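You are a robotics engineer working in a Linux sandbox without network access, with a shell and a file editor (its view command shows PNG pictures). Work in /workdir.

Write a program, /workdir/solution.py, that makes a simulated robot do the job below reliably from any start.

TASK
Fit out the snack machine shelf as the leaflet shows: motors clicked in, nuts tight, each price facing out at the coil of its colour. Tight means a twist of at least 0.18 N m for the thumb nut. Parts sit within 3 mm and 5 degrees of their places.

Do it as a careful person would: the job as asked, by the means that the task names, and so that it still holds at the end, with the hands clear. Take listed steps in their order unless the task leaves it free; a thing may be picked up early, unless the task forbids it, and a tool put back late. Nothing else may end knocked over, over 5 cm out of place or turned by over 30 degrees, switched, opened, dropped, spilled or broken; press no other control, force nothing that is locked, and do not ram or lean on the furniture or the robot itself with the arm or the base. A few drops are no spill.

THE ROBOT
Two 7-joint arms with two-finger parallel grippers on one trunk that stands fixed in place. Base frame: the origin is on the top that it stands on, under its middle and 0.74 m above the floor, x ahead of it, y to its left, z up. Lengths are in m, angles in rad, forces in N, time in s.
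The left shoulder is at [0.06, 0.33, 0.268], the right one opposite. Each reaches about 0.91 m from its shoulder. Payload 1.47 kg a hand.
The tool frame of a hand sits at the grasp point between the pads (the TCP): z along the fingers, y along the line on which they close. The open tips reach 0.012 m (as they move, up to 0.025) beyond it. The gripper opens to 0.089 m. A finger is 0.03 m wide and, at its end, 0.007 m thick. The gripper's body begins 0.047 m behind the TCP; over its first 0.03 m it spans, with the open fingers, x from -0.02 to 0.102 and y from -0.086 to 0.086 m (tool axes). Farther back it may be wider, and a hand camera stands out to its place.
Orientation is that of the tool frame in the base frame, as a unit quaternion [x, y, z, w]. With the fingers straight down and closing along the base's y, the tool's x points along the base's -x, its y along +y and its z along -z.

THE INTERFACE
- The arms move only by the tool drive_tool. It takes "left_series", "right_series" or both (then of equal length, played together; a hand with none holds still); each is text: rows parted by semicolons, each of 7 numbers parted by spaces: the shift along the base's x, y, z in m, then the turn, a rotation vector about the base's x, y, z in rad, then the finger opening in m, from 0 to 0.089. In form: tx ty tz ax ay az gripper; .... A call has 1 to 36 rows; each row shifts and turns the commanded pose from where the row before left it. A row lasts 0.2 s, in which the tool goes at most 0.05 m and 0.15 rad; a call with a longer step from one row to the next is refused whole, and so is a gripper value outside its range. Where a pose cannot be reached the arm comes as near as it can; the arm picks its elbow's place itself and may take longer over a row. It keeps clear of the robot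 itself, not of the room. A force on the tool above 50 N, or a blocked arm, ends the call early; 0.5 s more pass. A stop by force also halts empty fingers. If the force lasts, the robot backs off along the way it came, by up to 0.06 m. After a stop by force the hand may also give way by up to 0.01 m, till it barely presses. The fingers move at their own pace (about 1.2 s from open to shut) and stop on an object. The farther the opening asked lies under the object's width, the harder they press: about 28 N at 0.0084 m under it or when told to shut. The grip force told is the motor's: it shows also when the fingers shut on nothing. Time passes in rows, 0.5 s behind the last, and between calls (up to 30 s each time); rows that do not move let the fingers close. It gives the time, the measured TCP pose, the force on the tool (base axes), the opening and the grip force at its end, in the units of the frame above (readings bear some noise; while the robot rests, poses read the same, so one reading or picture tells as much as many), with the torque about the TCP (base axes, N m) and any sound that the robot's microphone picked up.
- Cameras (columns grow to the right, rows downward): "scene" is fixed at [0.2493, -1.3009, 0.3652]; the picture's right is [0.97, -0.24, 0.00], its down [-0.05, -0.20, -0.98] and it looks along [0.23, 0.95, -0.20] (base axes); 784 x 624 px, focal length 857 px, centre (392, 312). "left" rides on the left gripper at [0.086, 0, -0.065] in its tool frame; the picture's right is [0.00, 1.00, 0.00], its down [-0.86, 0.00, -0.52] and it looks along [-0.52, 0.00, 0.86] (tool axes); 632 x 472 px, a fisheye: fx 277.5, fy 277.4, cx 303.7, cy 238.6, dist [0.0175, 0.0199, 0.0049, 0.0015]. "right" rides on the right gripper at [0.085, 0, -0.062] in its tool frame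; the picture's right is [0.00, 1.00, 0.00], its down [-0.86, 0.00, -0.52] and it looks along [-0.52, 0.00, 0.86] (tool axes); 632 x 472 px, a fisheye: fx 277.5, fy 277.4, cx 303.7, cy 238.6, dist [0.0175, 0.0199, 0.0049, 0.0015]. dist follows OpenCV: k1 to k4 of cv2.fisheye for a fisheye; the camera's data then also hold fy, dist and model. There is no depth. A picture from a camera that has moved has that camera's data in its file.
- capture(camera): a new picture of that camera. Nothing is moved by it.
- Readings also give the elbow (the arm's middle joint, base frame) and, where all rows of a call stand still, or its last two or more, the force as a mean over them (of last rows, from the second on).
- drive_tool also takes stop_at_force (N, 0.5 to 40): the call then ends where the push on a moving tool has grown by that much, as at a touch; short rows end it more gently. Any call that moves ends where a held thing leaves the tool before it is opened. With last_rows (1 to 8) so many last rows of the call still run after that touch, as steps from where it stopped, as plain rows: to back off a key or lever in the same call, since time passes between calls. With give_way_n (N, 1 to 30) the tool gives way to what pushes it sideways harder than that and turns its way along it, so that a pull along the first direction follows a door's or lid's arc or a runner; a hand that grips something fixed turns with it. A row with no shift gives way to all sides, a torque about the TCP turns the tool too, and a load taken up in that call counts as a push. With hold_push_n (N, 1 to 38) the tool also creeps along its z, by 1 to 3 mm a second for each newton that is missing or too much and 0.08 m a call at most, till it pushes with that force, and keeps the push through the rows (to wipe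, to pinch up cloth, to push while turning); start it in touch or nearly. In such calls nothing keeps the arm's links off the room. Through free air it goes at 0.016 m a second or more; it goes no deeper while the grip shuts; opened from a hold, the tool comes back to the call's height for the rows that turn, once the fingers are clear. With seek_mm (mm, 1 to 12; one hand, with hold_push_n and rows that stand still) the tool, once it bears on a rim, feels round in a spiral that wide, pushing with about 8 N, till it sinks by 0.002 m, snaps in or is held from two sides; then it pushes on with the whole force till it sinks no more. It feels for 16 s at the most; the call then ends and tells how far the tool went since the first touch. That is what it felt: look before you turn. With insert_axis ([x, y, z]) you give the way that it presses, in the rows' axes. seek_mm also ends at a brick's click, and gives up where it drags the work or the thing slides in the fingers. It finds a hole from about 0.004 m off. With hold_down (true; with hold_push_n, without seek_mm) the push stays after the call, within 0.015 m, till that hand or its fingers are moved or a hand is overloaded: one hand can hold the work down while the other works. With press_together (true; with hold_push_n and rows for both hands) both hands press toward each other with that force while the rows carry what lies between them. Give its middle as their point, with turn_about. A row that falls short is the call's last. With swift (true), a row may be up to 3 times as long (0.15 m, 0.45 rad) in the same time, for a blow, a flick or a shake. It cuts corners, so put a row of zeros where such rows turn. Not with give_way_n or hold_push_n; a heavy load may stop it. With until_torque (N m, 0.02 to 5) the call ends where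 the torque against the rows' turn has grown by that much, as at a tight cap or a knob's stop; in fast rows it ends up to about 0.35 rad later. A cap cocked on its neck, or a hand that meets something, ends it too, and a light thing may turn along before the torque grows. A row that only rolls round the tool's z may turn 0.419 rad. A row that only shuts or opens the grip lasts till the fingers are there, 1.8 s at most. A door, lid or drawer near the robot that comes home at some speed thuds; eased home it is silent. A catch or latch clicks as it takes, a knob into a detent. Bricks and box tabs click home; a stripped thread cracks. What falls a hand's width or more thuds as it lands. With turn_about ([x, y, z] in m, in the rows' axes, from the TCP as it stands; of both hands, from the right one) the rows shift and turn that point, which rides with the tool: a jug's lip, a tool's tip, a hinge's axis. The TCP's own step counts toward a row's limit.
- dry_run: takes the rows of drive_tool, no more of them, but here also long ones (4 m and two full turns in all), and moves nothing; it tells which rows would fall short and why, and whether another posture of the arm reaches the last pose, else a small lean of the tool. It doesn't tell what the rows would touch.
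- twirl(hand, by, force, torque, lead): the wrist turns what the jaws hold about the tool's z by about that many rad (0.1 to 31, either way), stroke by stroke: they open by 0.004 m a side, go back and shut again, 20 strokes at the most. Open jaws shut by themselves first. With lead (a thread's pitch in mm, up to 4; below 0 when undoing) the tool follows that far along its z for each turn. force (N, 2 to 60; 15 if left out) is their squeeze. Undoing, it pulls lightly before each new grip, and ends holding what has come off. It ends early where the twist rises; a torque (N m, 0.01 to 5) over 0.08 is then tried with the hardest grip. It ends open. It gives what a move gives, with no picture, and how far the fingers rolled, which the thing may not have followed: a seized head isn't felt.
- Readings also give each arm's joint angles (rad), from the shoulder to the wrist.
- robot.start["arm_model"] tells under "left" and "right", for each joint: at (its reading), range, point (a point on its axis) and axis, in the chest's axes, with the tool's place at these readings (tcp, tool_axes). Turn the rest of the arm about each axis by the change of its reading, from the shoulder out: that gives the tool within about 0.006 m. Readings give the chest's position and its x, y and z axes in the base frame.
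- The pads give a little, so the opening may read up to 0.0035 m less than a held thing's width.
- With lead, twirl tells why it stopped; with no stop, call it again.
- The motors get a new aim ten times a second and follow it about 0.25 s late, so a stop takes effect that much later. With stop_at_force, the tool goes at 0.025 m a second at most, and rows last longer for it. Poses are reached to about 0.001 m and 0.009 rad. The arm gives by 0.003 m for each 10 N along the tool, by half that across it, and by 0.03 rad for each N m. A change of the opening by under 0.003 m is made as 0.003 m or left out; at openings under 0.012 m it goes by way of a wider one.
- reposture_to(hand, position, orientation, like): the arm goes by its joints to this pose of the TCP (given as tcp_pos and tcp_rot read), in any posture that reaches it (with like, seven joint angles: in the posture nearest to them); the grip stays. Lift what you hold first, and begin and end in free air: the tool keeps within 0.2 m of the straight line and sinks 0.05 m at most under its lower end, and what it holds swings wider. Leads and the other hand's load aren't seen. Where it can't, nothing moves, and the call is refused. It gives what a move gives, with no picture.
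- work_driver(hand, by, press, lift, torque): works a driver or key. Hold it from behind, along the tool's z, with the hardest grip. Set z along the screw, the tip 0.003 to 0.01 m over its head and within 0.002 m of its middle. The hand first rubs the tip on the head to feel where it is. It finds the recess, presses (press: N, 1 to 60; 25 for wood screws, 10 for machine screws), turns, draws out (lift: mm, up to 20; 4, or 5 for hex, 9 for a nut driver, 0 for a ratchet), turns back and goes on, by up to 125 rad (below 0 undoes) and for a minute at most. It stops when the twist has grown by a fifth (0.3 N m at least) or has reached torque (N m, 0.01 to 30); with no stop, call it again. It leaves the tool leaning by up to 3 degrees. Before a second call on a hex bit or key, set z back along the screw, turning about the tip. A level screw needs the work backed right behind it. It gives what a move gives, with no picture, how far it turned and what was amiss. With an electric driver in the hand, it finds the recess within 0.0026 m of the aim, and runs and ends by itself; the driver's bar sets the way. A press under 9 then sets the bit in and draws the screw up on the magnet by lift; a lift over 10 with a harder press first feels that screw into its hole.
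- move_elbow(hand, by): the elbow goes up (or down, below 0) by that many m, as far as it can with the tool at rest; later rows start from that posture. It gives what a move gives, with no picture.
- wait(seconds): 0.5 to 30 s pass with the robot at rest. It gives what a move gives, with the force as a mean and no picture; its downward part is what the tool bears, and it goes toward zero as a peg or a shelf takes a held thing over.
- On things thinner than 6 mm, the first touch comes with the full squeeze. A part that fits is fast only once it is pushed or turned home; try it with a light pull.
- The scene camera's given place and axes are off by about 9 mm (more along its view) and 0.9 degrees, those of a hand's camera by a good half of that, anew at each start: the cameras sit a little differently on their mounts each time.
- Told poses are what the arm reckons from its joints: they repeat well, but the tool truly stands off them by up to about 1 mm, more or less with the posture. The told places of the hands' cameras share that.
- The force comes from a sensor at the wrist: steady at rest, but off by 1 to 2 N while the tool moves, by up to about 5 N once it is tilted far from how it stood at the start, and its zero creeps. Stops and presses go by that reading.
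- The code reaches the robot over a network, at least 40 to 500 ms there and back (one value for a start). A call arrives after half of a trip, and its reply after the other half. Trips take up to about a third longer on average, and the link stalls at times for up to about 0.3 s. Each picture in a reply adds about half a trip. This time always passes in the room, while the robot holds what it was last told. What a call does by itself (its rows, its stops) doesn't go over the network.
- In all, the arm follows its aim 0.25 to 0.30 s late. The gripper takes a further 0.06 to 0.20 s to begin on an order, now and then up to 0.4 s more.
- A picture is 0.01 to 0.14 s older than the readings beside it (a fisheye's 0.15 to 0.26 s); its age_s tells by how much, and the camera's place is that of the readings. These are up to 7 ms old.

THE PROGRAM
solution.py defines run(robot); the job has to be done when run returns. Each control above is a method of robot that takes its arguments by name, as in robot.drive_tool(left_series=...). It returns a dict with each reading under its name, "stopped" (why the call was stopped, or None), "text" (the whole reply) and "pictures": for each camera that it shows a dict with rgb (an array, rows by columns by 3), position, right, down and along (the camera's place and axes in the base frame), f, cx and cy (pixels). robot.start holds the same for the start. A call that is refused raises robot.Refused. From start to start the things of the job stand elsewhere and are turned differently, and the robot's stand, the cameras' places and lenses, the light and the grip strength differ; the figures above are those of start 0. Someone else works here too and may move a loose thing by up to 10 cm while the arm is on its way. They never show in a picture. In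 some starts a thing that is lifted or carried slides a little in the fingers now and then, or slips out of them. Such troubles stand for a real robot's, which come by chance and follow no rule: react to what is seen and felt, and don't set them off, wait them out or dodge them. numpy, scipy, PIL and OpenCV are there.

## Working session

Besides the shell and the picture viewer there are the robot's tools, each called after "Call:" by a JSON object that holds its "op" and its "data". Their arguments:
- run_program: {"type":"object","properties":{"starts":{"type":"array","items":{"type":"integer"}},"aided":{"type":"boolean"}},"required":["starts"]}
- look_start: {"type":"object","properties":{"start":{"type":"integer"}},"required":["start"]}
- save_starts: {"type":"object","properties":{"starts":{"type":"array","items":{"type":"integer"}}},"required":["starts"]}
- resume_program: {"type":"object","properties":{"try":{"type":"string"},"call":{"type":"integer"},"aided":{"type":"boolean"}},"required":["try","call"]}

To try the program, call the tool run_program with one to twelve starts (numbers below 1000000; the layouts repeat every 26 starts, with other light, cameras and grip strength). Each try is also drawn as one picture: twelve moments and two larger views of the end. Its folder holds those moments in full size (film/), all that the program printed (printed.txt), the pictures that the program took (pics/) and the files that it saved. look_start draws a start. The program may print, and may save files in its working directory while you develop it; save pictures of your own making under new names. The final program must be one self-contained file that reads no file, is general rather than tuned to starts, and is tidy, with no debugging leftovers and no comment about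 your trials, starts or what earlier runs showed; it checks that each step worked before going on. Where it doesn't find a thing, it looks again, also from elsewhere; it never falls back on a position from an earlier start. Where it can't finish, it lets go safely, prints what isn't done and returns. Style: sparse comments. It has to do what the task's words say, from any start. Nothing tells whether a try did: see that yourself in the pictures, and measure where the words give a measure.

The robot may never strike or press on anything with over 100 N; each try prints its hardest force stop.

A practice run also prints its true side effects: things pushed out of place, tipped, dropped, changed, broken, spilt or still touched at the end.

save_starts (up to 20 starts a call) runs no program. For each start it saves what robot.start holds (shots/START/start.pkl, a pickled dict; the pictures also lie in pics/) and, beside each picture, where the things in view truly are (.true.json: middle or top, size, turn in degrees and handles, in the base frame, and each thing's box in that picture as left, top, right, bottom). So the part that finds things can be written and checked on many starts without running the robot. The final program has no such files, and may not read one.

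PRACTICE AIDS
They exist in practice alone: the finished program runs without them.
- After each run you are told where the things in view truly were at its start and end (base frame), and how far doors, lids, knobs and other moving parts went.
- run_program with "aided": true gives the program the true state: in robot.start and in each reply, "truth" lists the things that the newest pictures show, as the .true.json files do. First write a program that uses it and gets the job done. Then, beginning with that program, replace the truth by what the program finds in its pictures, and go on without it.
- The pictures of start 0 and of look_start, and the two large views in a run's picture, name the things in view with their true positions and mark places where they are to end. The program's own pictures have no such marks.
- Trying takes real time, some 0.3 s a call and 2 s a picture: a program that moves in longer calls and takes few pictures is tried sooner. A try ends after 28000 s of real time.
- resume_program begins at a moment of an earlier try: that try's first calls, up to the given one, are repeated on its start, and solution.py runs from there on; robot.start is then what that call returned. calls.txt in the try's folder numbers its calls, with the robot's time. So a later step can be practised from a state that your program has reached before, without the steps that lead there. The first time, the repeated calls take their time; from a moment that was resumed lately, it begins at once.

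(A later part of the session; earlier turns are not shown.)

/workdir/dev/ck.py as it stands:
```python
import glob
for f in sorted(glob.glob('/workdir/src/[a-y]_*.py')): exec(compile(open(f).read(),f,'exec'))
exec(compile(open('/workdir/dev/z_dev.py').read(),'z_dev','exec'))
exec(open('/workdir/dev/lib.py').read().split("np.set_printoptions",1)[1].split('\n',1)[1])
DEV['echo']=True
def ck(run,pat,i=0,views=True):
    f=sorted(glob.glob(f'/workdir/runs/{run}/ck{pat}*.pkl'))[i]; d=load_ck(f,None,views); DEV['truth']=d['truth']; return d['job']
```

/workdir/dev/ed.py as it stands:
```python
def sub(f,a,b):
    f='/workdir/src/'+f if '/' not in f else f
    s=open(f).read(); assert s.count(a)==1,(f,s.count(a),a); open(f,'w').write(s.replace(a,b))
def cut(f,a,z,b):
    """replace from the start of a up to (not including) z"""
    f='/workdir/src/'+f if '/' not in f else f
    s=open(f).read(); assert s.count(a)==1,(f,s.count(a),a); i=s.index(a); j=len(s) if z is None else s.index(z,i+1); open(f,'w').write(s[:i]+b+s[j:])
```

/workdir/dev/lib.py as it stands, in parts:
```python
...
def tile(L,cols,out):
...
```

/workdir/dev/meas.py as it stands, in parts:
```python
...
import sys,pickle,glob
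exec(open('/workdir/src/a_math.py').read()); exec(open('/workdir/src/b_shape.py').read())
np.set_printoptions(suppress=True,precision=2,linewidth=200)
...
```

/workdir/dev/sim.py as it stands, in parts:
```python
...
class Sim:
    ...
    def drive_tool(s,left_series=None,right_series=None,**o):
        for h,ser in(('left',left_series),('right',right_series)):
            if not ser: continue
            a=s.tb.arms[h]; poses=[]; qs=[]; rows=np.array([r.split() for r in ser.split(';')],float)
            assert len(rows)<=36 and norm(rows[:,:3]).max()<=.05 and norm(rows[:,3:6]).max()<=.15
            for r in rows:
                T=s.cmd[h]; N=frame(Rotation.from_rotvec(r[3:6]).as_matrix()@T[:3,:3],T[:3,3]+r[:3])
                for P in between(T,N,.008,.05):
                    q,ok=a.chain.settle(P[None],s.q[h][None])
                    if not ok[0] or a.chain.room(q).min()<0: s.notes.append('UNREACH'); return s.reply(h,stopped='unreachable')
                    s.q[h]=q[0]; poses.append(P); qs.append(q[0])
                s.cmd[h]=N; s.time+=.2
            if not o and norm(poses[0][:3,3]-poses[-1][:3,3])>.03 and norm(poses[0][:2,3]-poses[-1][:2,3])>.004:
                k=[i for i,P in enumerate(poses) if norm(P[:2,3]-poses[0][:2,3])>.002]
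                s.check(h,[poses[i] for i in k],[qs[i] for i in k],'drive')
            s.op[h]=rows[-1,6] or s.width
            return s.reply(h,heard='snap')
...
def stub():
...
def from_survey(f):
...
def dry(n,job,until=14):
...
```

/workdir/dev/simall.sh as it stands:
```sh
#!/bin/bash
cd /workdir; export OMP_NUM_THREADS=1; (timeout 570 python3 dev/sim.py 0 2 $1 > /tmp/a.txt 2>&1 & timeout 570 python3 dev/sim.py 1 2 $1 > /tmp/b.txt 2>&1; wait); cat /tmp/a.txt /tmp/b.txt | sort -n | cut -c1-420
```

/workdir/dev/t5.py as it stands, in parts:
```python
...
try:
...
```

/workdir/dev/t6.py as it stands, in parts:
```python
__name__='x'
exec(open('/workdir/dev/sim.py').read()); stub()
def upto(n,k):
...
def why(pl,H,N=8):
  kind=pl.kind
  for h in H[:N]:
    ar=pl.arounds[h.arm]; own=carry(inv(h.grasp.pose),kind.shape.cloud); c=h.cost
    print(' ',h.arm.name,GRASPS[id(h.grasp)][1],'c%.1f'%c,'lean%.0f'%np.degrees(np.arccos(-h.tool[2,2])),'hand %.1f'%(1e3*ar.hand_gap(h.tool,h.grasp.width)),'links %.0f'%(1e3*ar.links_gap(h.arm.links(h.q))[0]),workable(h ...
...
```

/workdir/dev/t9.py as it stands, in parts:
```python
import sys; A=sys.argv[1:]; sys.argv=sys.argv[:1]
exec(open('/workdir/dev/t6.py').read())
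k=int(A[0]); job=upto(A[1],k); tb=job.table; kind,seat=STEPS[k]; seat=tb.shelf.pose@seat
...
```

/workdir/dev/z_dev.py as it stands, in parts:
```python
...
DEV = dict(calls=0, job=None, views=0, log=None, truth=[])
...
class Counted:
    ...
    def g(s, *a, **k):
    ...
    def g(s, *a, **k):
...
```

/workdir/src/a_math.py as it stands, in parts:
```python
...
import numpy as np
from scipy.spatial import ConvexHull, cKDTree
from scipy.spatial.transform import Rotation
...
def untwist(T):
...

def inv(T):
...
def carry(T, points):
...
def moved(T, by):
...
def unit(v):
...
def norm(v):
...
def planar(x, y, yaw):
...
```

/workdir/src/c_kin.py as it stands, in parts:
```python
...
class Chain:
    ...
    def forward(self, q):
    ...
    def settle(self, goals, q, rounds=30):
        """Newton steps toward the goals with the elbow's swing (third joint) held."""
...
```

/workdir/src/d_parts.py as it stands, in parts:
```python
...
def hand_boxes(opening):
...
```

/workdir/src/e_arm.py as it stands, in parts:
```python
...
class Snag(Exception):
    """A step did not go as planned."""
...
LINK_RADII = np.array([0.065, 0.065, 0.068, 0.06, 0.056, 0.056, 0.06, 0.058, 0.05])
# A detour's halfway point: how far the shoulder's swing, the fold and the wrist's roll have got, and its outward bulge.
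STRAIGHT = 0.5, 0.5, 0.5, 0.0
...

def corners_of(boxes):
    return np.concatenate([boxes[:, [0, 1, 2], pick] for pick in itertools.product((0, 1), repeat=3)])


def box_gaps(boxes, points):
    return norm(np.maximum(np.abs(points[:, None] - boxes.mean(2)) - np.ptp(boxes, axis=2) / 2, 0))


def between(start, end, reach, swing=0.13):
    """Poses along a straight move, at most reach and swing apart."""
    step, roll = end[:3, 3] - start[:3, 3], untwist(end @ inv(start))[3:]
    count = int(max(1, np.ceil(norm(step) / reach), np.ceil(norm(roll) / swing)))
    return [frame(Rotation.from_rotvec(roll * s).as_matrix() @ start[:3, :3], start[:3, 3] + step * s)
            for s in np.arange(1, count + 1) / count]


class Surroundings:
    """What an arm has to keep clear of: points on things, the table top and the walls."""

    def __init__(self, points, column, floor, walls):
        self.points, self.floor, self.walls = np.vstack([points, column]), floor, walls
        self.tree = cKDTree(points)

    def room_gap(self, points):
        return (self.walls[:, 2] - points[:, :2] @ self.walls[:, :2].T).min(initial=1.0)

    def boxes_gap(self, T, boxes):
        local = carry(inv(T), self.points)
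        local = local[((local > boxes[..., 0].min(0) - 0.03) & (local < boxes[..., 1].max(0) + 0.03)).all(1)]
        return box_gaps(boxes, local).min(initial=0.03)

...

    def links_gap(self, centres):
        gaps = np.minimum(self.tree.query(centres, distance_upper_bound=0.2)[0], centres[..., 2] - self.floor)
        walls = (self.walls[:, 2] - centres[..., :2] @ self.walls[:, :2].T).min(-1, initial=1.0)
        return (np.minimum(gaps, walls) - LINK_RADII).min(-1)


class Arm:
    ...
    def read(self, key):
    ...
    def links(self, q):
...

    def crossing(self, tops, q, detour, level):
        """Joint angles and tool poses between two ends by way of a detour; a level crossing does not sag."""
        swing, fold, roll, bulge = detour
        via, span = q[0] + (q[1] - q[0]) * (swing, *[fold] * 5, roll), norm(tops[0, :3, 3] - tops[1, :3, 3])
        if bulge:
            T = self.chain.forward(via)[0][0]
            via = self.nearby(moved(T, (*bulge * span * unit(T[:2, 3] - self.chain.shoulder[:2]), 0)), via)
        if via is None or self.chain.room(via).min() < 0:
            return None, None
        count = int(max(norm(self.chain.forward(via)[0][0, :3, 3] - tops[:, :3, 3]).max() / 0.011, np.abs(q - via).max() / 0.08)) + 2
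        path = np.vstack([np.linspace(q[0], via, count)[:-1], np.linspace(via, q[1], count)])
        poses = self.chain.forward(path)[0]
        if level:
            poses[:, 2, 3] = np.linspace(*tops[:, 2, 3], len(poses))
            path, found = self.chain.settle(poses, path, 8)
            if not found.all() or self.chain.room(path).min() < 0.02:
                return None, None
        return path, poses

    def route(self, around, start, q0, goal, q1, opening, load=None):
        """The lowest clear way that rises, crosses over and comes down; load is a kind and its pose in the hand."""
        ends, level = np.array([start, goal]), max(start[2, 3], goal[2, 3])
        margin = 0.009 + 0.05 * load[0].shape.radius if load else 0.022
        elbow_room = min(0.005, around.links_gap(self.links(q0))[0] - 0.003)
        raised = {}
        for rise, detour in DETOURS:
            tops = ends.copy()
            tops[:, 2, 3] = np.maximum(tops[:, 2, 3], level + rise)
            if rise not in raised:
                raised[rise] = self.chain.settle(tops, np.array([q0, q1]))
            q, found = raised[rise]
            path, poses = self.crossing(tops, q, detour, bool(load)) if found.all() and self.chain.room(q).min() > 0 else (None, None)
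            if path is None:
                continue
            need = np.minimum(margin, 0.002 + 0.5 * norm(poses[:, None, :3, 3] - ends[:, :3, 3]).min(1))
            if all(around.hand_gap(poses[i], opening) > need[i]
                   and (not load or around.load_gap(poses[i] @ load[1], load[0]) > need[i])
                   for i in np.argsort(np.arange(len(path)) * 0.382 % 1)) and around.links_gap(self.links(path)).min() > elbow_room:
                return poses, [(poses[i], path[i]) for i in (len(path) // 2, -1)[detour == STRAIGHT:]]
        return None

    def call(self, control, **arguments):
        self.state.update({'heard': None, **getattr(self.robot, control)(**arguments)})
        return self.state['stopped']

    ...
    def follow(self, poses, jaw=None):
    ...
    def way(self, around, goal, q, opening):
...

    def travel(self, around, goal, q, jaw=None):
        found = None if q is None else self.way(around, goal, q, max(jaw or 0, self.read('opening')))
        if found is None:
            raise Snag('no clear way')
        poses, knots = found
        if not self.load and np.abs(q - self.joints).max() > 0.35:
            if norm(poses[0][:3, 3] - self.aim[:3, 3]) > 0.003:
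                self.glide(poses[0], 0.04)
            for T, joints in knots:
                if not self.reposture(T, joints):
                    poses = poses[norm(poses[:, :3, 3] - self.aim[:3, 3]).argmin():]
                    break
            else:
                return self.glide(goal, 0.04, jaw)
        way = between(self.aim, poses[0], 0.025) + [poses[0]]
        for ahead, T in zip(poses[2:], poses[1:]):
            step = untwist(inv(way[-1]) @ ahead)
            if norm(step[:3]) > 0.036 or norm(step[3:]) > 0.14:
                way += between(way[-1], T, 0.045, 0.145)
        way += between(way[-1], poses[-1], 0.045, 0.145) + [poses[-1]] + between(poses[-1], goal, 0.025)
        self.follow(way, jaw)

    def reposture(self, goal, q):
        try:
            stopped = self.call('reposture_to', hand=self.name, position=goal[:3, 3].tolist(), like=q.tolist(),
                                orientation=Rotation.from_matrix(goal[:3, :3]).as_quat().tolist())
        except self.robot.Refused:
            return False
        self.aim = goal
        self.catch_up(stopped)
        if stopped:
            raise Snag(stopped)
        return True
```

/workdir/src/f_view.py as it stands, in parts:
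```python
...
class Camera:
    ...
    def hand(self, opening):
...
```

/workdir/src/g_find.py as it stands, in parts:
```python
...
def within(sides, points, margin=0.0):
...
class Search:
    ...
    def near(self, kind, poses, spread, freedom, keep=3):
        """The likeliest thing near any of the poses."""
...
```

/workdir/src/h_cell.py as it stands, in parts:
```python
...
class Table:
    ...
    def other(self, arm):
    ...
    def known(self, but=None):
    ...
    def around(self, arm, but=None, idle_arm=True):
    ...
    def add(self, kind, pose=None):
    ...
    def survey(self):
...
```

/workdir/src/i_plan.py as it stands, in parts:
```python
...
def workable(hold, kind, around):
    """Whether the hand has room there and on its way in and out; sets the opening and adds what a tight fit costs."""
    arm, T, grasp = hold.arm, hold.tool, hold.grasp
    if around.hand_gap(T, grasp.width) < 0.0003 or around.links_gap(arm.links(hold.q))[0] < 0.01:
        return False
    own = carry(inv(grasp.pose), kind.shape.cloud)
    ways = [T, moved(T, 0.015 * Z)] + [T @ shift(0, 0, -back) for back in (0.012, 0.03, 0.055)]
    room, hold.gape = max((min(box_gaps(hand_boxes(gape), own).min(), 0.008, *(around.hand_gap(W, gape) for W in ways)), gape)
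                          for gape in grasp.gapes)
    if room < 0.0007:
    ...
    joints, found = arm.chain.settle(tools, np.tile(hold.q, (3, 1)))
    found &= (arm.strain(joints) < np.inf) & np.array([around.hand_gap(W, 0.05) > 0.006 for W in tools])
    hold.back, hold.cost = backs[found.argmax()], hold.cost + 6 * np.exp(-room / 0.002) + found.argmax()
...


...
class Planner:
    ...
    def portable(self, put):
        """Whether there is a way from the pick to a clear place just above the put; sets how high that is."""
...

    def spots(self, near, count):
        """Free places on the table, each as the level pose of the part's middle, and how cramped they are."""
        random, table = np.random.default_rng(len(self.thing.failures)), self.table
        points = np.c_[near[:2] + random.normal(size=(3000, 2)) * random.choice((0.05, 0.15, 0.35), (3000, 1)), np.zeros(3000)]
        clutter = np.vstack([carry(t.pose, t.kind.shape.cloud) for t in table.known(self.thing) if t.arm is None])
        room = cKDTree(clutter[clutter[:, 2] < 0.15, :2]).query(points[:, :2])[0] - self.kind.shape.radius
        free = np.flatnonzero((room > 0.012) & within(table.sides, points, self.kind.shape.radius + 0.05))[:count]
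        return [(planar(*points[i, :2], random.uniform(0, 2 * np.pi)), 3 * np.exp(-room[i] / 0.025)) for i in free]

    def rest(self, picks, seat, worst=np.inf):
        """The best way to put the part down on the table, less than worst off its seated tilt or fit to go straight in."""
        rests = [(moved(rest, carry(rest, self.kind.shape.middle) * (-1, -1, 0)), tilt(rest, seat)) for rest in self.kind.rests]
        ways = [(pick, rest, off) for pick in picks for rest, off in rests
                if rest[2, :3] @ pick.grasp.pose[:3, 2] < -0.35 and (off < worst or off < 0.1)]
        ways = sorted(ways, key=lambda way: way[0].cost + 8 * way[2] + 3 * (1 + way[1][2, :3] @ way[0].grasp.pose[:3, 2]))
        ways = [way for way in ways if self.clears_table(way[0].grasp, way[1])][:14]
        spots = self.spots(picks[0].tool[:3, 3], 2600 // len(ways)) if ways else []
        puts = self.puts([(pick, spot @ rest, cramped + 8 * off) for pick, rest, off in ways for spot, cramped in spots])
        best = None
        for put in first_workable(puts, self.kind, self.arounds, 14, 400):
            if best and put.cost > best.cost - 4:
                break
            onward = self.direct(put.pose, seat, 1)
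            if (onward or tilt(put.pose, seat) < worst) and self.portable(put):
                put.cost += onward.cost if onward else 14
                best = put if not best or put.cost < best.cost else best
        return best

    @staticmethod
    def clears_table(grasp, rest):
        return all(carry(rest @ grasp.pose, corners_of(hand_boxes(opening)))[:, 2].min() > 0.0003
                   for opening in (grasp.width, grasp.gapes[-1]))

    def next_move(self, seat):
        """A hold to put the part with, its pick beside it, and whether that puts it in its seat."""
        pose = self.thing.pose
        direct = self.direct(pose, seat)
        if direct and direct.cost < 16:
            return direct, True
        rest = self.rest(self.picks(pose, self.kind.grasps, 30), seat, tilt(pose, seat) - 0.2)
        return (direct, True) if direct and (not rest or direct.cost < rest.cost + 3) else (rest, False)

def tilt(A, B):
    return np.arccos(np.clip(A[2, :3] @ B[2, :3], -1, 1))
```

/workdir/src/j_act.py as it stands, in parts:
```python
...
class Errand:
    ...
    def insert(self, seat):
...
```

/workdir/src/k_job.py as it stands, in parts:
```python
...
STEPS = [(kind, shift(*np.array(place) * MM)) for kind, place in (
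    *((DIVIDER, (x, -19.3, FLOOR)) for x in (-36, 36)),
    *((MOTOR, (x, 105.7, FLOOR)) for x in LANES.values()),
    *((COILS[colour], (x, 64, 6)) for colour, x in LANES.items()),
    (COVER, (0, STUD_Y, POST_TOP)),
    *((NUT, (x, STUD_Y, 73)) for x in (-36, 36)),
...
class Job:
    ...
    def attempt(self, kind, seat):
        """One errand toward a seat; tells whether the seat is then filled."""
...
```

```bash
cd /workdir; python3 - <<'E'
exec(open('/workdir/dev/ed.py').read())
cut('i_plan.py',"    def spots(self","def tilt(A, B)",'''    def spots(self, near, count):
        """Free places on the table, each as the level pose of the part's middle, and how awkward they are."""
        random, table = np.random.default_rng(int(10 * sum(self.thing.failures.values()))), self.table
        points = np.c_[near[:2] + random.normal(size=(4000, 2)) * random.choice((0.06, 0.15, 0.35), (4000, 1)), np.zeros(4000)]
        clutter = np.vstack([carry(t.pose, t.kind.shape.cloud) for t in table.known(self.thing) if t.arm is None])
        room = cKDTree(clutter[clutter[:, 2] < 0.15, :2]).query(points[:, :2])[0] - self.kind.shape.radius
        odd = np.min([((norm(points[:, :2] - arm.chain.shoulder[:2]) - 0.48) / 0.17) ** 4 for arm in self.arounds], axis=0)
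        free = np.flatnonzero((room > 0.012) & (odd < 4) & within(table.sides, points, self.kind.shape.radius + 0.05))[:count]
        return [(planar(*points[i, :2], random.uniform(0, 2 * np.pi)), 3 * np.exp(-room[i] / 0.025) + odd[i]) for i in free]

    def useful(self, pose, seat):
        """The grasps that take the part from a pose to its seat, or else to a rest that is tilted less."""
        better = [rest for rest in self.kind.rests if tilt(rest, seat) < tilt(pose, seat) - 0.2]
        return [g for g in self.kind.grasps if self.clears_table(g, pose)
                and (g.firm or any(self.clears_table(g, rest) for rest in better))]

    def rest(self, pose, seat, worst):
        """The best way to put the part on the table, less than worst off its seated tilt, to take it on from there."""
        rests = [moved(rest, carry(rest, self.kind.shape.middle) * (-1, -1, 0)) for rest in self.kind.rests if tilt(rest, seat) < worst]
        grasps = [g for g in self.kind.grasps if any(self.clears_table(g, rest) for rest in rests)]
        picks = self.picks(pose, grasps, 12)
        ways = [(pick, rest, 8 * tilt(rest, seat)) for pick in picks for rest in rests if self.clears_table(pick.grasp, rest)]
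        ways = sorted(ways, key=lambda way: way[0].cost + way[2] + 3 * (1 + way[1][2, :3] @ way[0].grasp.pose[:3, 2]))[:10]
        spots = self.spots(pose[:3, 3], 1800 // len(ways)) if ways else []
        puts = self.puts([(pick, spot @ rest, odd + off) for pick, rest, off in ways for spot, odd in spots])
        best, checked = None, 0
        for put in puts[:300]:
            if checked > 25 or best and put.cost > best.cost - 3:
                break
            if workable(put, self.kind, self.arounds[put.arm]):
                checked += 1
                onward = self.direct(put.pose, seat, 1) if tilt(put.pose, seat) < 0.1 else min(
                    self.picks(put.pose, self.useful(put.pose, seat), 1), key=lambda hold: hold.cost, default=None)
                if onward and (not best or put.cost + onward.cost < best.cost) and self.portable(put):
                    best, put.cost = put, put.cost + onward.cost
        return best

    @staticmethod
    def clears_table(grasp, rest):
        T = rest @ grasp.pose
        return T[2, 2] < -0.35 and all(carry(T, corners_of(hand_boxes(opening)))[:, 2].min() > 0.0003
                                       for opening in (grasp.width, grasp.gapes[-1]))

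    def next_move(self, seat):
        """A hold to put the part with, its pick beside it, and whether that puts it in its seat."""
        pose = self.thing.pose
        direct, off = self.direct(pose, seat), tilt(pose, seat)
        if direct and direct.cost < 14:
            return direct, True
        rest = self.rest(pose, seat, max(off - 0.2, 0.1))
        if direct and (not rest or direct.cost < rest.cost + 3):
            return direct, True
        return rest or self.rest(pose, seat, off + 0.2) or self.rest(pose, seat, np.inf), False


''')
sub('e_arm.py',"""        margin = 0.009 + 0.05 * load[0].shape.radius if load else 0.022
""","""        by_rows = bool(load) and alike(q0, q1)
        margin = 0.009 + 0.05 * load[0].shape.radius if by_rows else 0.022
""")
sub('e_arm.py',"self.crossing(tops, q, detour, bool(load))","self.crossing(tops, q, detour, by_rows)")
sub('e_arm.py',"if not self.load and np.abs(q - self.joints).max() > 0.35:","if np.abs(q - self.joints).max() > 0.35 and not (self.load and alike(self.joints, q)):")
sub('e_arm.py',"class Surroundings:",'''def alike(q0, q1):
    """Whether the arm gets from one posture to the other by itself, with no swing of its elbow or flip of its wrist."""
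    return abs(q0[2] - q1[2]) < 0.5 and abs(q0[4] - q1[4]) < 1.2 and min(q0[5], q1[5]) > 0.25


class Surroundings:''')
sub('/workdir/dev/sim.py',"s.notes.append('UNREACH')","s.notes.append('UNREACH%s'%q[0].round(1))")
E
dev/simall.sh
```

```text
0 60s div:R2 div:R4 mot:R4 mot:r7,R4 mot:r11,R4 coi:R1 coi:R2 coi:R6 cov:R4 nut:R2 nut:R1 tag:R2 tag:R1 tag:R1
2 95s div:L2 div:L2 mot:R4 mot:r8,R4 mot:[no way to take it],FAIL coi:R2 coi:L2 coi:R6 cov:R3 nut:R2 nut:R2 tag:R2 tag:R2 tag:R3
3 82s div:R2 div:L7 mot:r8,R4 mot:r9,R4 mot:r9,R5 coi:R1 coi:R2 coi:R5 cov:R6 nut:R2 nut:R2 tag:R2 tag:R2 tag:R2
4 112s div:L3,[no clear way],L4 div:L3,[no clear way],L5,[no clear way],L5,[no clear way],L5 mot:r8,R4 mot:r16,r9,R5 mot:r8,R5 coi:L2 coi:R2 coi:R6 cov:R3 nut:R2 nut:R2 tag:R3 tag:R2 tag:R2
5 60s div:R2 div:R3 mot:R4 mot:r16,r9,R4 mot:r8,R4 coi:R1 coi:R2 coi:R6 cov:R3 nut:R1 nut:R2 tag:R1 tag:R1 tag:R1
6 95s div:R2 div:L8,[no clear way],L9 mot:r11,R4 mot:r8,R3 mot:r8,R4 coi:R2 coi:R2 coi:R6 cov:R3 nut:R1 nut:r5,R1 tag:R2 tag:R2 tag:R3
7 97s div:L4 div:L4,[no clear way],L5,[no clear way],L5,[no clear way],FAIL mot:R4 mot:r9,R4 mot:r16,r8,R5 coi:R1 coi:R2 coi:R5 cov:R3 nut:R2 nut:R2 tag:R3 tag:R3 tag:R2
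8 64s div:L2 div:R2 mot:R4 mot:r10,R4 mot:r8,drive(r h16 l-9 m99),R4,repos(r h30 l-9 m99) coi:R2 coi:R2 coi:R6 cov:R3 nut:R3 nut:R3 tag:R2 tag:R4 tag:R3
9 87s div:R2 div:R2 mot:r8,R4 mot:r8,R4 mot:r10,R4,UNREACH[-0.2  0.1  0.   3.2  0.6 -1.2  0.1],[unreachable],R4,UNREACH[-0.2  0.1  0.   3.2  0.6 -1.2  0.1],FAIL coi:R1,UNREACH[-0.2  0.1  0.   3.2  0.6 -1.2  0.1],[unreachable],R1,UNREACH[-0.2  0.1  0.   3.2  0.6 -1.2  0.1],[unreachable],L2 coi:R2 coi:R6 cov:R3 nut:R2 nut:R2 tag:R2 tag:R3 tag:R2
10 203s div:R2 div:L2 mot:r15,r18,r16,r15,FAIL mot:r16,r15,[no way to take it],FAIL mot:r9,R5 coi:R2 coi:R3 coi:R6 cov:R4 nut:R7 nut:R2 tag:R2 tag:R2 tag:R2
11 80s div:R2 div:R2 mot:r9,R4 mot:r9,R4 mot:r9,R5 coi:R2 coi:R2 coi:R6 cov:R3 nut:R2 nut:R2 tag:R2 tag:R2 tag:R2
```

```bash
cd /workdir; cat > dev/t10.py <<'E'
__name__='x'
exec(open('/workdir/dev/sim.py').read()); stub()
import cProfile,pstats
n,job=from_survey(SURVEYS[4]); Sim.check=lambda *a:None
cProfile.runctx('dry(n,job)',globals(),{},'/tmp/prof'); st=pstats.Stats('/tmp/prof'); st.sort_stats('cumtime').print_stats(26)
E
OMP_NUM_THREADS=1 python3 dev/t10.py | grep -v "z_dev\|<string>\|^$" | cut -c1-150 | sed 's#/workdir/src/##' | head -32 & OMP_NUM_THREADS=1 python3 dev/t5.py 6 2 2>&1 | grep -v "^ \|Trace" | cut -c1-250; wait
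```

```text
x.Snag: no clear way
ATTEMPT 0 divider
PLAN divider final pick left g1 c2.4 gape24 back85 put left g1 c4.0 gape24 back85 lift38
lower short -2.9 off [-0.0, 0.0, -2.9] r[-0.0, -0.0, -0.0]
ATTEMPT 0 divider
PLAN divider final pick left g25 c1.8 gape24 back85 put left g25 c3.9 gape24 back85 lift38
ROUTE FAIL left [ 0.29 -0.08  0.15] [ 1.07  0.11  0.    2.16 -0.    0.87 -1.29] [-0.07  0.17  0.15] [ 2.28 -0.62  0.    2.8  -0.03  1.23 -0.08] other [ 0.37 -0.41  0.44] [-0.26 -0.45  0.    1.86  0.    1.74  1.3 ]
0 [ True  True] 0.36 links [263. 106.  64.  11. -34. -40. -41.   8.  58.] hand [30. 30. 30.  0.  0.  0.  0. 19. 30.]
0.1 [ True  True] 0.6 links [261. 109.  70.  18. -30. -38. -40.   4.  52.] hand [30. 30. 30.  0.  0.  0.  0. 10. 30.]
0.2 [ True  True] 0.77 links [257. 114.  75.  24. -25. -38. -41.   2.  48.] hand [30. 30. 30.  6.  0.  0.  0.  9. 30.]
0.3 [ True  True] 0.77 links [271. 119.  77.  30. -19. -45. -42.   2.  47.] hand [30. 30. 30. 12.  0.  0.  0. 11. 30.]
SNAG in size_up no clear way
['L4', 'L4']
5 68s div:R2 div:R3 mot:R4 mot:r16,r9,R4 mot:r8,R4 coi:R1 coi:R2 coi:R6 cov:R3 nut:R1 nut:R2 tag:R1 tag:R1 tag:R1
Tue Dec 29 14:04:33 2026    /tmp/prof
         33049679 function calls (32968773 primitive calls) in 67.688 seconds
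   Ordered by: cumulative time
   List reduced from 299 to 26 due to restriction <26>
   ncalls  tottime  percall  cumtime  percall filename:lineno(function)
        1    0.000    0.000   67.711   67.711 {built-in method builtins.exec}
       17    0.000    0.000   67.710    3.983 k_job.py:32(attempt)
       17    0.001    0.000   54.053    3.180 k_job.py:23(plan)
       17    0.004    0.000   53.744    3.161 i_plan.py:142(next_move)
       69    0.003    0.000   46.594    0.675 i_plan.py:93(direct)
    24215   10.018    0.000   35.942    0.001 e_arm.py:51(boxes_gap)
        4    0.010    0.002   35.807    8.952 i_plan.py:115(rest)
    17993    0.105    0.000   29.472    0.002 e_arm.py:56(hand_gap)
      111    0.059    0.001   26.400    0.238 e_arm.py:149(route)
      680    0.050    0.000   23.273    0.034 i_plan.py:37(workable)
     5982    2.266    0.000   21.875    0.004 c_kin.py:33(settle)
790261/721045    0.297    0.000   21.293    0.000 {built-in method builtins.sorted}
      217    0.002    0.000   21.027    0.097 i_plan.py:56(first_workable)
      737    0.005    0.000   21.023    0.029 i_plan.py:57(<genexpr>)
       74    0.002    0.000   20.525    0.277 i_plan.py:68(picks)
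       71    0.002    0.000   20.313    0.286 i_plan.py:84(portable)
  193/127    0.001    0.000   18.703    0.147 {built-in method builtins.next}
    34371    2.991    0.000   18.333    0.001 c_kin.py:19(forward)
    70929    0.045    0.000   17.956    0.000 {built-in method builtins.all}
     8270    0.056    0.000   17.852    0.002 e_arm.py:166(<genexpr>)
   509440   16.258    0.000   16.258    0.000 {method 'reduce' of 'numpy.ufunc' objects}
```

```bash
cd /workdir; python3 - <<'E'
exec(open('/workdir/dev/ed.py').read())
cut('e_arm.py',"# A detour's halfway","\n\ndef corners_of(","RISES = np.array([0, 0.012, 0.024, 0.036, 0.05, 0.07, 0.09, 0.12, 0.16, 0.2, 0.25, 0.3])\n")
cut('e_arm.py',"def box_gaps(","def between(",'''def boxes_gap(boxes, points, most=0.03):
    """The least distance from any of the boxes to any of the points, which are given as three rows."""
    boxes = boxes.astype(np.float32)
    for axis in range(3):
        points = points[:, (points[axis] > boxes[:, axis, 0].min() - most) & (points[axis] < boxes[:, axis, 1].max() + most)]
    squares = sum(np.maximum(np.maximum(boxes[:, axis, :1] - points[axis], points[axis] - boxes[:, axis, 1:]), 0) ** 2
                  for axis in range(3))
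    return float(squares.min(initial=most ** 2)) ** 0.5


''')
sub('e_arm.py',"self.points, self.floor, self.walls = np.vstack([points, column]), floor, walls","self.points, self.floor, self.walls = np.vstack([points, column]).T.astype(np.float32, 'C'), floor, walls")
cut('e_arm.py',"    def boxes_gap(self","    def links_gap(",'''    def gap(self, T, boxes, hull, most):
        hull, back = carry(T, hull), inv(T).astype(np.float32)
        gap = min(hull[:, 2].min() - self.floor, self.room_gap(hull))
        return gap if gap < 0 else min(gap, boxes_gap(boxes, back[:3, :3] @ self.points + back[:3, 3:], most))

    def hand_gap(self, T, opening, most=0.03):
        boxes = hand_boxes(opening)
        return self.gap(T, boxes, corners_of(boxes), most)

    def load_gap(self, T, kind, most=0.03):
        return self.gap(T, kind.bounds[None], kind.hull, most)

''')
cut('e_arm.py',"    def crossing(self","    def call(self",'''    def path(self, q0, q1):
        """Closely spaced joint angles from one posture to another, and the tool's poses there."""
        places = self.chain.forward(np.linspace(q0, q1, 5))[0][:, :3, 3]
        joints = np.linspace(q0, q1, int(max(norm(np.diff(places, axis=0)).sum() / 0.011, np.abs(q1 - q0).max() / 0.07)) + 2)
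        return joints, self.chain.forward(joints)[0]

    def vias(self, q0, q1, level):
        """Postures scattered about the way between two others."""
        random, count = np.random.default_rng(0), 110
        seeds = q0 + (q1 - q0) * random.uniform(0, 1, (count, 3))[:, (0, 1, 1, 1, 1, 1, 2)]
        seeds[:, 6] += random.normal(0, 0.5, count)
        poses = self.chain.forward(seeds)[0]
        outward = poses[:, :2, 3] - self.chain.shoulder[:2]
        radius = np.maximum(norm(outward) + random.normal(-0.04, 0.08, count), 0.18)
        poses[:, :2, 3] = self.chain.shoulder[:2] + unit(outward) * radius[:, None]
        poses[:, 2, 3] = level + 0.3 * random.uniform(0.2, 1, count) ** 2
        joints, found = self.chain.settle(poses, seeds, 12)
        return joints[found & (self.chain.room(joints).min(1) > 0.1)]

    def route(self, around, start, q0, goal, q1, opening, load=None):
        """Postures along a short clear way, the first above the start and the last above the goal.

        The load is a kind and its pose in the hand."""
        ends = np.array([start[:3, 3], goal[:3, 3]])
        margin = 0.009 + 0.05 * load[0].shape.radius if load and alike(q0, q1) else 0.02
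        elbow_room = min(0.005, around.links_gap(self.links(q0))[0] - 0.003)

        def free(T):
            need = min(margin, 0.002 + 0.5 * norm(ends - T[:3, 3]).min())
            return (around.hand_gap(T, opening, 1.01 * need) > need
                    and (not load or around.load_gap(T @ load[1], load[0], 1.01 * need) > need))

        def clear(a, b):
            joints, poses = self.path(a, b)
            return (all(free(poses[i]) for i in np.argsort((np.arange(len(poses)) * 0.382 + 0.5) % 1))
                    and around.links_gap(self.links(joints)).min() > elbow_room)

        def above(T, q):
            joints, found = self.chain.settle(np.array([moved(T, rise * Z) for rise in RISES]), np.tile(q, (len(RISES), 1)))
            found &= (self.chain.room(joints).min(1) > 0.01) & (around.links_gap(self.links(joints)) > elbow_room)
            return [(q, rise) for q, rise, reached in zip(joints, RISES, np.cumprod(found)) if reached and free(moved(T, rise * Z))]

        firsts, lasts = above(start, q0), above(goal, q1)
        for wide in (False, True) if firsts and lasts else ():
            nodes = [q for q, _ in firsts + lasts]
            if wide:
                vias = self.vias(q0, q1, ends[:, 2].min())
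                vias = vias[around.links_gap(self.links(vias)) > 0.01]
                nodes += [q for q, T in zip(vias, self.chain.forward(vias)[0]) if free(T)]
            found = shortest(np.array(nodes), self.chain.forward(nodes)[0][:, :3, 3],
                             [rise for _, rise in firsts], [rise for _, rise in lasts], clear, 250 if wide else 60)
            if found:
                return found
        return None

''')
sub('e_arm.py',"class Surroundings:",'''def shortest(joints, places, firsts, lasts, clear, tries):
    """The cheapest chain of postures whose legs prove clear. The first ones may begin it and the next end it, at a cost."""
    a, b, count = len(firsts), len(firsts) + len(lasts), len(joints)
    costs = np.zeros((count + 2, count + 2))
    costs[:count, :count] = 0.1 + norm(places[:, None] - places) + 0.1 * norm(joints[:, None] - joints)
    costs[:, :a] = costs[a:b] = 0
    costs[count, :a], costs[a:b, count + 1] = np.add(firsts, 0.1), np.add(lasts, 0.1)
    proven = set()
    for _ in range(tries):
        before, chain = dijkstra(costs, indices=count, return_predecessors=True)[1], [count + 1]
        while chain[0] >= 0 and chain[0] != count:
            chain.insert(0, before[chain[0]])
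        if chain[0] < 0:
            break
        for leg in zip(chain[1:-2], chain[2:-1]):
            if leg not in proven and not clear(*joints[list(leg)]):
                costs[leg] = 0
                break
            proven.add(leg)
        else:
            return list(joints[chain[1:-1]])
    return None


class Surroundings:''')
sub('a_math.py',"from scipy.spatial import ConvexHull","from scipy.sparse.csgraph import dijkstra\nfrom scipy.spatial import ConvexHull")
cut('e_arm.py',"    def travel(self","    def reposture(",'''    def travel(self, around, goal, q, jaw=None):
        knots = None if q is None else self.way(around, goal, q, max(jaw or 0, self.read('opening')))
        if knots is None:
            raise Snag('no clear way')
        tops = self.chain.forward(knots)[0]
        by_rows, rows = self.load and alike(self.joints, q), between(self.aim, tops[0], 0.025)
        for a, b, top in zip(knots, knots[1:], tops[1:]):
            if not by_rows and np.abs(b - a).max() > 0.35:
                if rows and norm(rows[-1][:3, 3] - self.aim[:3, 3]) > 0.003:
                    self.follow(rows)
                rows = []
                if self.reposture(top, b):
                    continue
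            poses = self.path(a, b)[1]
            rows.append(poses[0])
            for T, ahead in zip(poses[1:], poses[2:]):
                step = untwist(inv(rows[-1]) @ ahead)
                if norm(step[:3]) > 0.036 or norm(step[3:]) > 0.14:
                    rows += between(rows[-1], T, 0.045, 0.145)
            rows += between(rows[-1], top, 0.045, 0.145)
        self.follow(rows + [tops[-1]] + between(tops[-1], goal, 0.025), jaw)

''')
sub('i_plan.py',"own = carry(inv(grasp.pose), kind.shape.cloud)","own = carry(inv(grasp.pose), kind.shape.cloud).T")
sub('i_plan.py',"max((min(box_gaps(hand_boxes(gape), own).min(), 0.008, *(around.hand_gap(W, gape) for W in ways)), gape)\n                          for gape in grasp.gapes)","max((round(min(boxes_gap(hand_boxes(gape), own, 0.008), *(around.hand_gap(W, gape, 0.008) for W in ways)), 5),\n                           gape) for gape in grasp.gapes)")
sub('i_plan.py',"around.hand_gap(T, grasp.width) < 0.0003","around.hand_gap(T, grasp.width, 0.001) < 0.0003")
sub('i_plan.py',"around.hand_gap(W, 0.05) > 0.006","around.hand_gap(W, 0.05, 0.007) > 0.006")
sub('/workdir/dev/t6.py',"own=carry(inv(h.grasp.pose),kind.shape.cloud); ","")
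E
dev/simall.sh
```

```text
    P=carry(inv(T@a.load.pose),ar.points); P=P[norm(P-sh.middle)<sh.radius+.01]
    P=carry(inv(T@a.load.pose),ar.points); P=P[norm(P-sh.middle)<sh.radius+.01]
    arm.travel(self.table.around(arm), put.hover, arm.nearby(put.hover, put.q))
    arm.travel(self.table.around(arm), put.hover, arm.nearby(put.hover, put.q))
    errand.bring()
    errand.bring()
    for f in SURVEYS[int(sys.argv[1])::int(sys.argv[2])]: dry(*from_survey(f))
    for f in SURVEYS[int(sys.argv[1])::int(sys.argv[2])]: dry(*from_survey(f))
    if s.attempt(kind,seat): return
    if s.attempt(kind,seat): return
    return np.asarray(points, float) @ T[:3, :3].T + T[:3, 3]
    return np.asarray(points, float) @ T[:3, :3].T + T[:3, 3]
    s.check(h,[poses[i] for i in k],[qs[i] for i in k],'drive')
    s.check(h,[poses[i] for i in k],[qs[i] for i in k],'drive')
    self.follow(rows + [tops[-1]] + between(tops[-1], goal, 0.025), jaw)
    self.follow(rows + [tops[-1]] + between(tops[-1], goal, 0.025), jaw)
    self.state.update({'heard': None, **getattr(self.robot, control)(**arguments)})
    self.state.update({'heard': None, **getattr(self.robot, control)(**arguments)})
    stopped = self.call('drive_tool', **{self.name + '_series': series}, **options)
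    stopped = self.call('drive_tool', **{self.name + '_series': series}, **options)
    stopped = self.drive(poses, jaw)
    stopped = self.drive(poses, jaw)
    try: job.fit(kind,seat)
    try: job.fit(kind,seat)
  File "/workdir/dev/sim.py", line 17, in check
  File "/workdir/dev/sim.py", line 17, in check
  File "/workdir/dev/sim.py", line 34, in drive_tool
  File "/workdir/dev/sim.py", line 34, in drive_tool
  File "/workdir/dev/sim.py", line 46, in fit
  File "/workdir/dev/sim.py", line 46, in fit
  File "/workdir/dev/sim.py", line 80, in dry
  File "/workdir/dev/sim.py", line 80, in dry
  File "/workdir/dev/sim.py", line 90, in <module>
  File "/workdir/dev/sim.py", line 90, in <module>
  File "/workdir/src/a_math.py", line 44, in carry
  File "/workdir/src/a_math.py", line 44, in carry
  File "/workdir/src/e_arm.py", line 207, in call
  File "/workdir/src/e_arm.py", line 207, in call
  File "/workdir/src/e_arm.py", line 220, in drive
  File "/workdir/src/e_arm.py", line 220, in drive
  File "/workdir/src/e_arm.py", line 234, in follow
  File "/workdir/src/e_arm.py", line 234, in follow
  File "/workdir/src/e_arm.py", line 282, in travel
  File "/workdir/src/e_arm.py", line 282, in travel
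  File "/workdir/src/j_act.py", line 52, in bring
  File "/workdir/src/j_act.py", line 52, in bring
  File "/workdir/src/k_job.py", line 39, in attempt
  File "/workdir/src/k_job.py", line 39, in attempt
  File "z_dev", line 108, in g
  File "z_dev", line 108, in g
  File "z_dev", line 97, in g
  File "z_dev", line 97, in g
  File "z_dev", line 97, in g
  File "z_dev", line 97, in g
Traceback (most recent call last):
Traceback (most recent call last):
ValueError: matmul: Input operand 1 has a mismatch in its core dimension 0, with gufunc signature (n?,k),(k,m?)->(n?,m?) (size 3 is different from 35106)
ValueError: matmul: Input operand 1 has a mismatch in its core dimension 0, with gufunc signature (n?,k),(k,m?)->(n?,m?) (size 3 is different from 35106)
```

```bash
cd /workdir; sed -i 's/P=carry(inv(T@a.load.pose),ar.points);/P=ar.points[:,np.abs(ar.points[0]-T[0,3])<.2].T; P=carry(inv(T@a.load.pose),P);/' dev/sim.py; sed -i 's#cat /tmp/a.txt /tmp/b.txt | sort -n#(grep -h "^[0-9]" /tmp/a.txt /tmp/b.txt | sort -n; grep -v "^[0-9]" /tmp/a.txt | tail -4;  grep -v "^[0-9]" /tmp/b.txt | tail -4)#' dev/simall.sh; dev/simall.sh
```

```text
0 30s div:R2 div:R4 mot:R4 mot:r7,R4 mot:r11,R4 coi:R1 coi:R2 coi:R6 cov:R4 nut:R2 nut:R1 tag:R2 tag:R1 tag:R1
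2 40s div:L2 div:L2 mot:R4 mot:r8,R4 mot:r15,R5 coi:R2 coi:L2 coi:R6 cov:R3 nut:R2 nut:R2 tag:R2 tag:R2 tag:R3
3 47s div:R2 div:L7 mot:r8,R4 mot:r9,R4 mot:r9,R4 coi:R1 coi:R2 coi:R5 cov:R4 nut:R2 nut:R2 tag:R2 tag:R2 tag:R2
4 60s div:L3,[no clear way],L4,[no clear way],FAIL div:L3,[no clear way],FAIL mot:r8,R4 mot:r16,r9,R5 mot:r8,R5 coi:L2 coi:R2 coi:R6 cov:R3,[no clear way],FAIL nut:R2 nut:R2 tag:R3 tag:R2 tag:R2
5 35s div:R2 div:R3 mot:R4 mot:r16,r9,R4 mot:r8,R4 coi:R1 coi:R2 coi:R6 cov:R3 nut:R1 nut:R2 tag:R1 tag:R1 tag:R1
6 45s div:R2 div:L8,[no clear way],L9 mot:r11,R4 mot:r8,R3 mot:r8,R4 coi:R2 coi:R2 coi:R6 cov:R3 nut:R1 nut:R6 tag:R2 tag:R2 tag:R3
8 32s div:L2 div:R2 mot:R4 mot:r10,R4 mot:r8,drive(r h16 l-8 m99),R4,repos(r h30 l-8 m99) coi:R2 coi:R2 coi:R6 cov:R3 nut:R3 nut:R3 tag:R2 tag:R4 tag:R3
10 121s div:R2 div:L2 mot:r15,r18,r16,r15,FAIL mot:r16,r15,[no way to take it],FAIL mot:r9,R5 coi:R2 coi:R3 coi:R6 cov:R4 nut:R7 nut:R2 tag:R2 tag:R2 tag:R2
```

```bash
cd /workdir; cat > dev/t5.py <<'E'
__name__='x'
exec(open('/workdir/dev/sim.py').read()); stub(); DEV['echo']=True
n,job=from_survey([f for f in SURVEYS if f.endswith(f'start{sys.argv[1]}/survey.pkl')][0]); tb=job.table
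_r=Arm.route; _s=shortest
def shortest(joints,places,f,l,clear,tries):
    c=[0]
    def cl(a,b): c[0]+=1; return clear(a,b)
    r=_s(joints,places,f,l,cl,tries); DEV['sh']=(len(joints),f,l,c[0]); return r
def route(s,around,start,q0,goal,q1,op,load=None):
    t0=time.time(); DEV['sh']=None; r=_r(s,around,start,q0,goal,q1,op,load); who=sys._getframe(2).f_code.co_name
    if time.time()-t0>1 or r is None: print(who,'%.1fs'%(time.time()-t0),r and len(r),s.name,bool(load),start[:3,3],goal[:3,3],DEV['sh'])
    if r is None and who=='travel':
        print('ROUTE FAIL',q0,q1,'other',tb.other(s).aim[:3,3],tb.other(s).joints,'gaps',around.hand_gap(goal,op),around.links_gap(s.links(q1)))
    return r
Arm.route=route
try:
    for i in range(int(sys.argv[2])): job.attempt(*STEPS[i]) or job.attempt(*STEPS[i])
except Snag: print(tb.robot.notes)
E
export OMP_NUM_THREADS=1; timeout 100 python3 dev/t5.py 4 2 2>&1 | cut -c1-230 | head -20 > /tmp/a.txt & timeout 100 python3 -u dev/t5.py 7 2 2>&1 | cut -c1-230 | head -20; wait; cat /tmp/a.txt
```

```text
ATTEMPT 0 divider
direct 0.6s None left True [-0.04  0.13  0.07] [ 0.29 -0.09  0.1 ] (55, [np.float64(0.036), np.float64(0.05), np.float64(0.07), np.float64(0.09), np.float64(0.12), np.float64(0.16), np.float64(0.2), np.float64(0.25), np.float64(0.
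direct 0.7s None left True [-0.02  0.15  0.07] [ 0.3  -0.07  0.1 ] (61, [np.float64(0.036), np.float64(0.05), np.float64(0.07), np.float64(0.09), np.float64(0.12), np.float64(0.16), np.float64(0.2), np.float64(0.25), np.float64(0.
direct 0.6s None left True [-0.06  0.12  0.07] [ 0.27 -0.1   0.1 ] (62, [np.float64(0.036), np.float64(0.05), np.float64(0.07), np.float64(0.09), np.float64(0.12), np.float64(0.16), np.float64(0.2), np.float64(0.25), np.float64(0.
direct 0.9s None left True [-0.04  0.14  0.07] [ 0.29 -0.08  0.1 ] (62, [np.float64(0.036), np.float64(0.05), np.float64(0.07), np.float64(0.09), np.float64(0.12), np.float64(0.16), np.float64(0.2), np.float64(0.25), np.float64(0.
direct 0.3s None left True [-0.04  0.13  0.07] [ 0.29 -0.09  0.1 ] (35, [np.float64(0.036), np.float64(0.05), np.float64(0.07)], [np.float64(0.0), np.float64(0.012), np.float64(0.024), np.float64(0.036), np.float64(0.05), np.float
PLAN divider final pick left g10 c2.7 gape24 back85 put left g10 c4.2 gape24 back85 lift38
travel 1.4s None left False [ 0.46 -0.01  0.28] [-0.06  0.12  0.15] (53, [np.float64(0.0), np.float64(0.012), np.float64(0.024), np.float64(0.036), np.float64(0.05), np.float64(0.07), np.float64(0.09), np.float64(0.12), np.float64
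ROUTE FAIL [ 0.47  0.18  0.26  1.68 -0.04  1.28 -2.4 ] [ 1.48 -0.9   0.6   2.88  0.51  1.13  2.42] other [ 0.37 -0.41  0.44] [-0.26 -0.45  0.    1.86  0.    1.74  1.3 ] gaps 0.019747235718389933 [0.04]
SNAG in size_up no clear way
['L4']
ATTEMPT 0 divider
PLAN divider final pick left g5 c1.1 gape24 back85 put left g5 c2.9 gape24 back85 lift38
travel 0.9s None left False [0.39 0.04 0.28] [-0.03  0.14  0.15] (73, [np.float64(0.0), np.float64(0.012), np.float64(0.024), np.float64(0.036), np.float64(0.05), np.float64(0.07), np.float64(0.09), np.float64(0.12), np.float64(0.
ROUTE FAIL [ 0.77 -0.13 -0.04  2.03 -0.01  1.24 -2.42] [ 2.16 -0.68  0.    2.84 -0.16  1.2  -0.53] other [ 0.37 -0.41  0.44] [-0.26 -0.45  0.    1.86  0.    1.73  1.3 ] gaps 0.023314638274177388 [0.04]
SNAG in size_up no clear way
['L3']
```

```bash
cd /workdir; python3 - <<'E'
exec(open('/workdir/dev/ed.py').read())
cut('e_arm.py',"        random, count = np.random.default_rng(0), 110","        joints, found = self.chain.settle(poses, seeds, 12)",'''        random, count = np.random.default_rng(0), 150
        shares = np.clip(random.uniform((0, -0.7, -0.7), (1, 1.7, 1.7), (count, 3)), 0, 1)
        seeds, scatter = q0 + (q1 - q0) * shares[:, (0, 1, 1, 1, 1, 1, 2)], random.uniform(0.2, 1, count)
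        seeds[:, 6] += scatter * random.normal(0, 0.6, count)
        poses = self.chain.forward(seeds)[0]
        outward = poses[:, :2, 3] - self.chain.shoulder[:2]
        radius = np.abs(norm(outward) + scatter * random.normal(-0.04, 0.08, count) - 0.17) + 0.17
        poses[:, :2, 3] = self.chain.shoulder[:2] + unit(outward) * radius[:, None]
        poses[:, 2, 3] = level + 0.3 * random.uniform(0.3, 1, count) ** 2
''')
sub('e_arm.py',"""            nodes = [q for q, _ in firsts + lasts]
            if wide:
""","""            if wide:
                firsts, lasts, margin = firsts[::3], lasts[::3], min(margin, 0.013)
            nodes = [q for q, _ in firsts + lasts]
            if wide:
""")
sub('e_arm.py',"250 if wide else 60","500 if wide else 70")
sub('e_arm.py',"0.1 + norm(places[:, None] - places) + 0.1 * norm(joints[:, None] - joints)","0.1 + norm(places[:, None] - places) + 0.1 * norm(joints[:, None] - joints)")
sub('/workdir/dev/t5.py',"(len(joints),f,l,c[0])","(len(joints),len(f),len(l),c[0])")
E
export OMP_NUM_THREADS=1; timeout 100 python3 dev/t5.py 4 2 2>&1 | cut -c1-230 | head -20 > /tmp/a.txt & timeout 100 python3 -u dev/t5.py 7 2 2>&1 | cut -c1-230 | head -20; wait; cat /tmp/a.txt
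```

```text
ATTEMPT 0 divider
direct 1.0s 4 left True [-0.04  0.13  0.07] [ 0.29 -0.09  0.1 ] (66, 3, 4, 302)
PLAN divider final pick left g5 c0.7 gape24 back85 put left g5 c2.4 gape24 back85 lift38
travel 3.3s None left False [ 0.46 -0.01  0.28] [-0.06  0.12  0.15] (82, 4, 1, 570)
ROUTE FAIL [ 0.47  0.18  0.26  1.68 -0.04  1.28 -2.4 ] [ 2.13 -0.48  0.    2.71 -0.07  1.17 -0.21] other [ 0.37 -0.41  0.44] [-0.26 -0.45  0.    1.86  0.    1.74  1.3 ] gaps 0.009179852394134687 [0.01]
SNAG in size_up no clear way
['L2']
ATTEMPT 0 divider
direct 1.2s 4 left True [-0.01  0.15  0.07] [ 0.33 -0.12  0.1 ] (74, 3, 4, 235)
PLAN divider final pick left g5 c1.1 gape24 back85 put left g5 c2.9 gape24 back85 lift38
travel 1.1s 4 left True [-0.01  0.15  0.08] [ 0.33 -0.12  0.1 ] (83, 4, 4, 180)
lower short -3.0 off [0.0, -0.0, -3.0] r[-0.0, 0.0, 0.0]
ATTEMPT 0 divider
direct 1.1s 3 left True [-0.05  0.18  0.07] [ 0.36 -0.19  0.1 ] (75, 3, 4, 232)
PLAN divider final pick left g15 c2.1 gape24 back85 put left g15 c4.4 gape24 back85 lift38
travel 1.2s 4 left False [ 0.31 -0.13  0.14] [-0.07  0.17  0.15] (86, 4, 4, 258)
lower short -3.0 off [0.0, -0.0, -3.0] r[-0.0, -0.0, 0.0]
```

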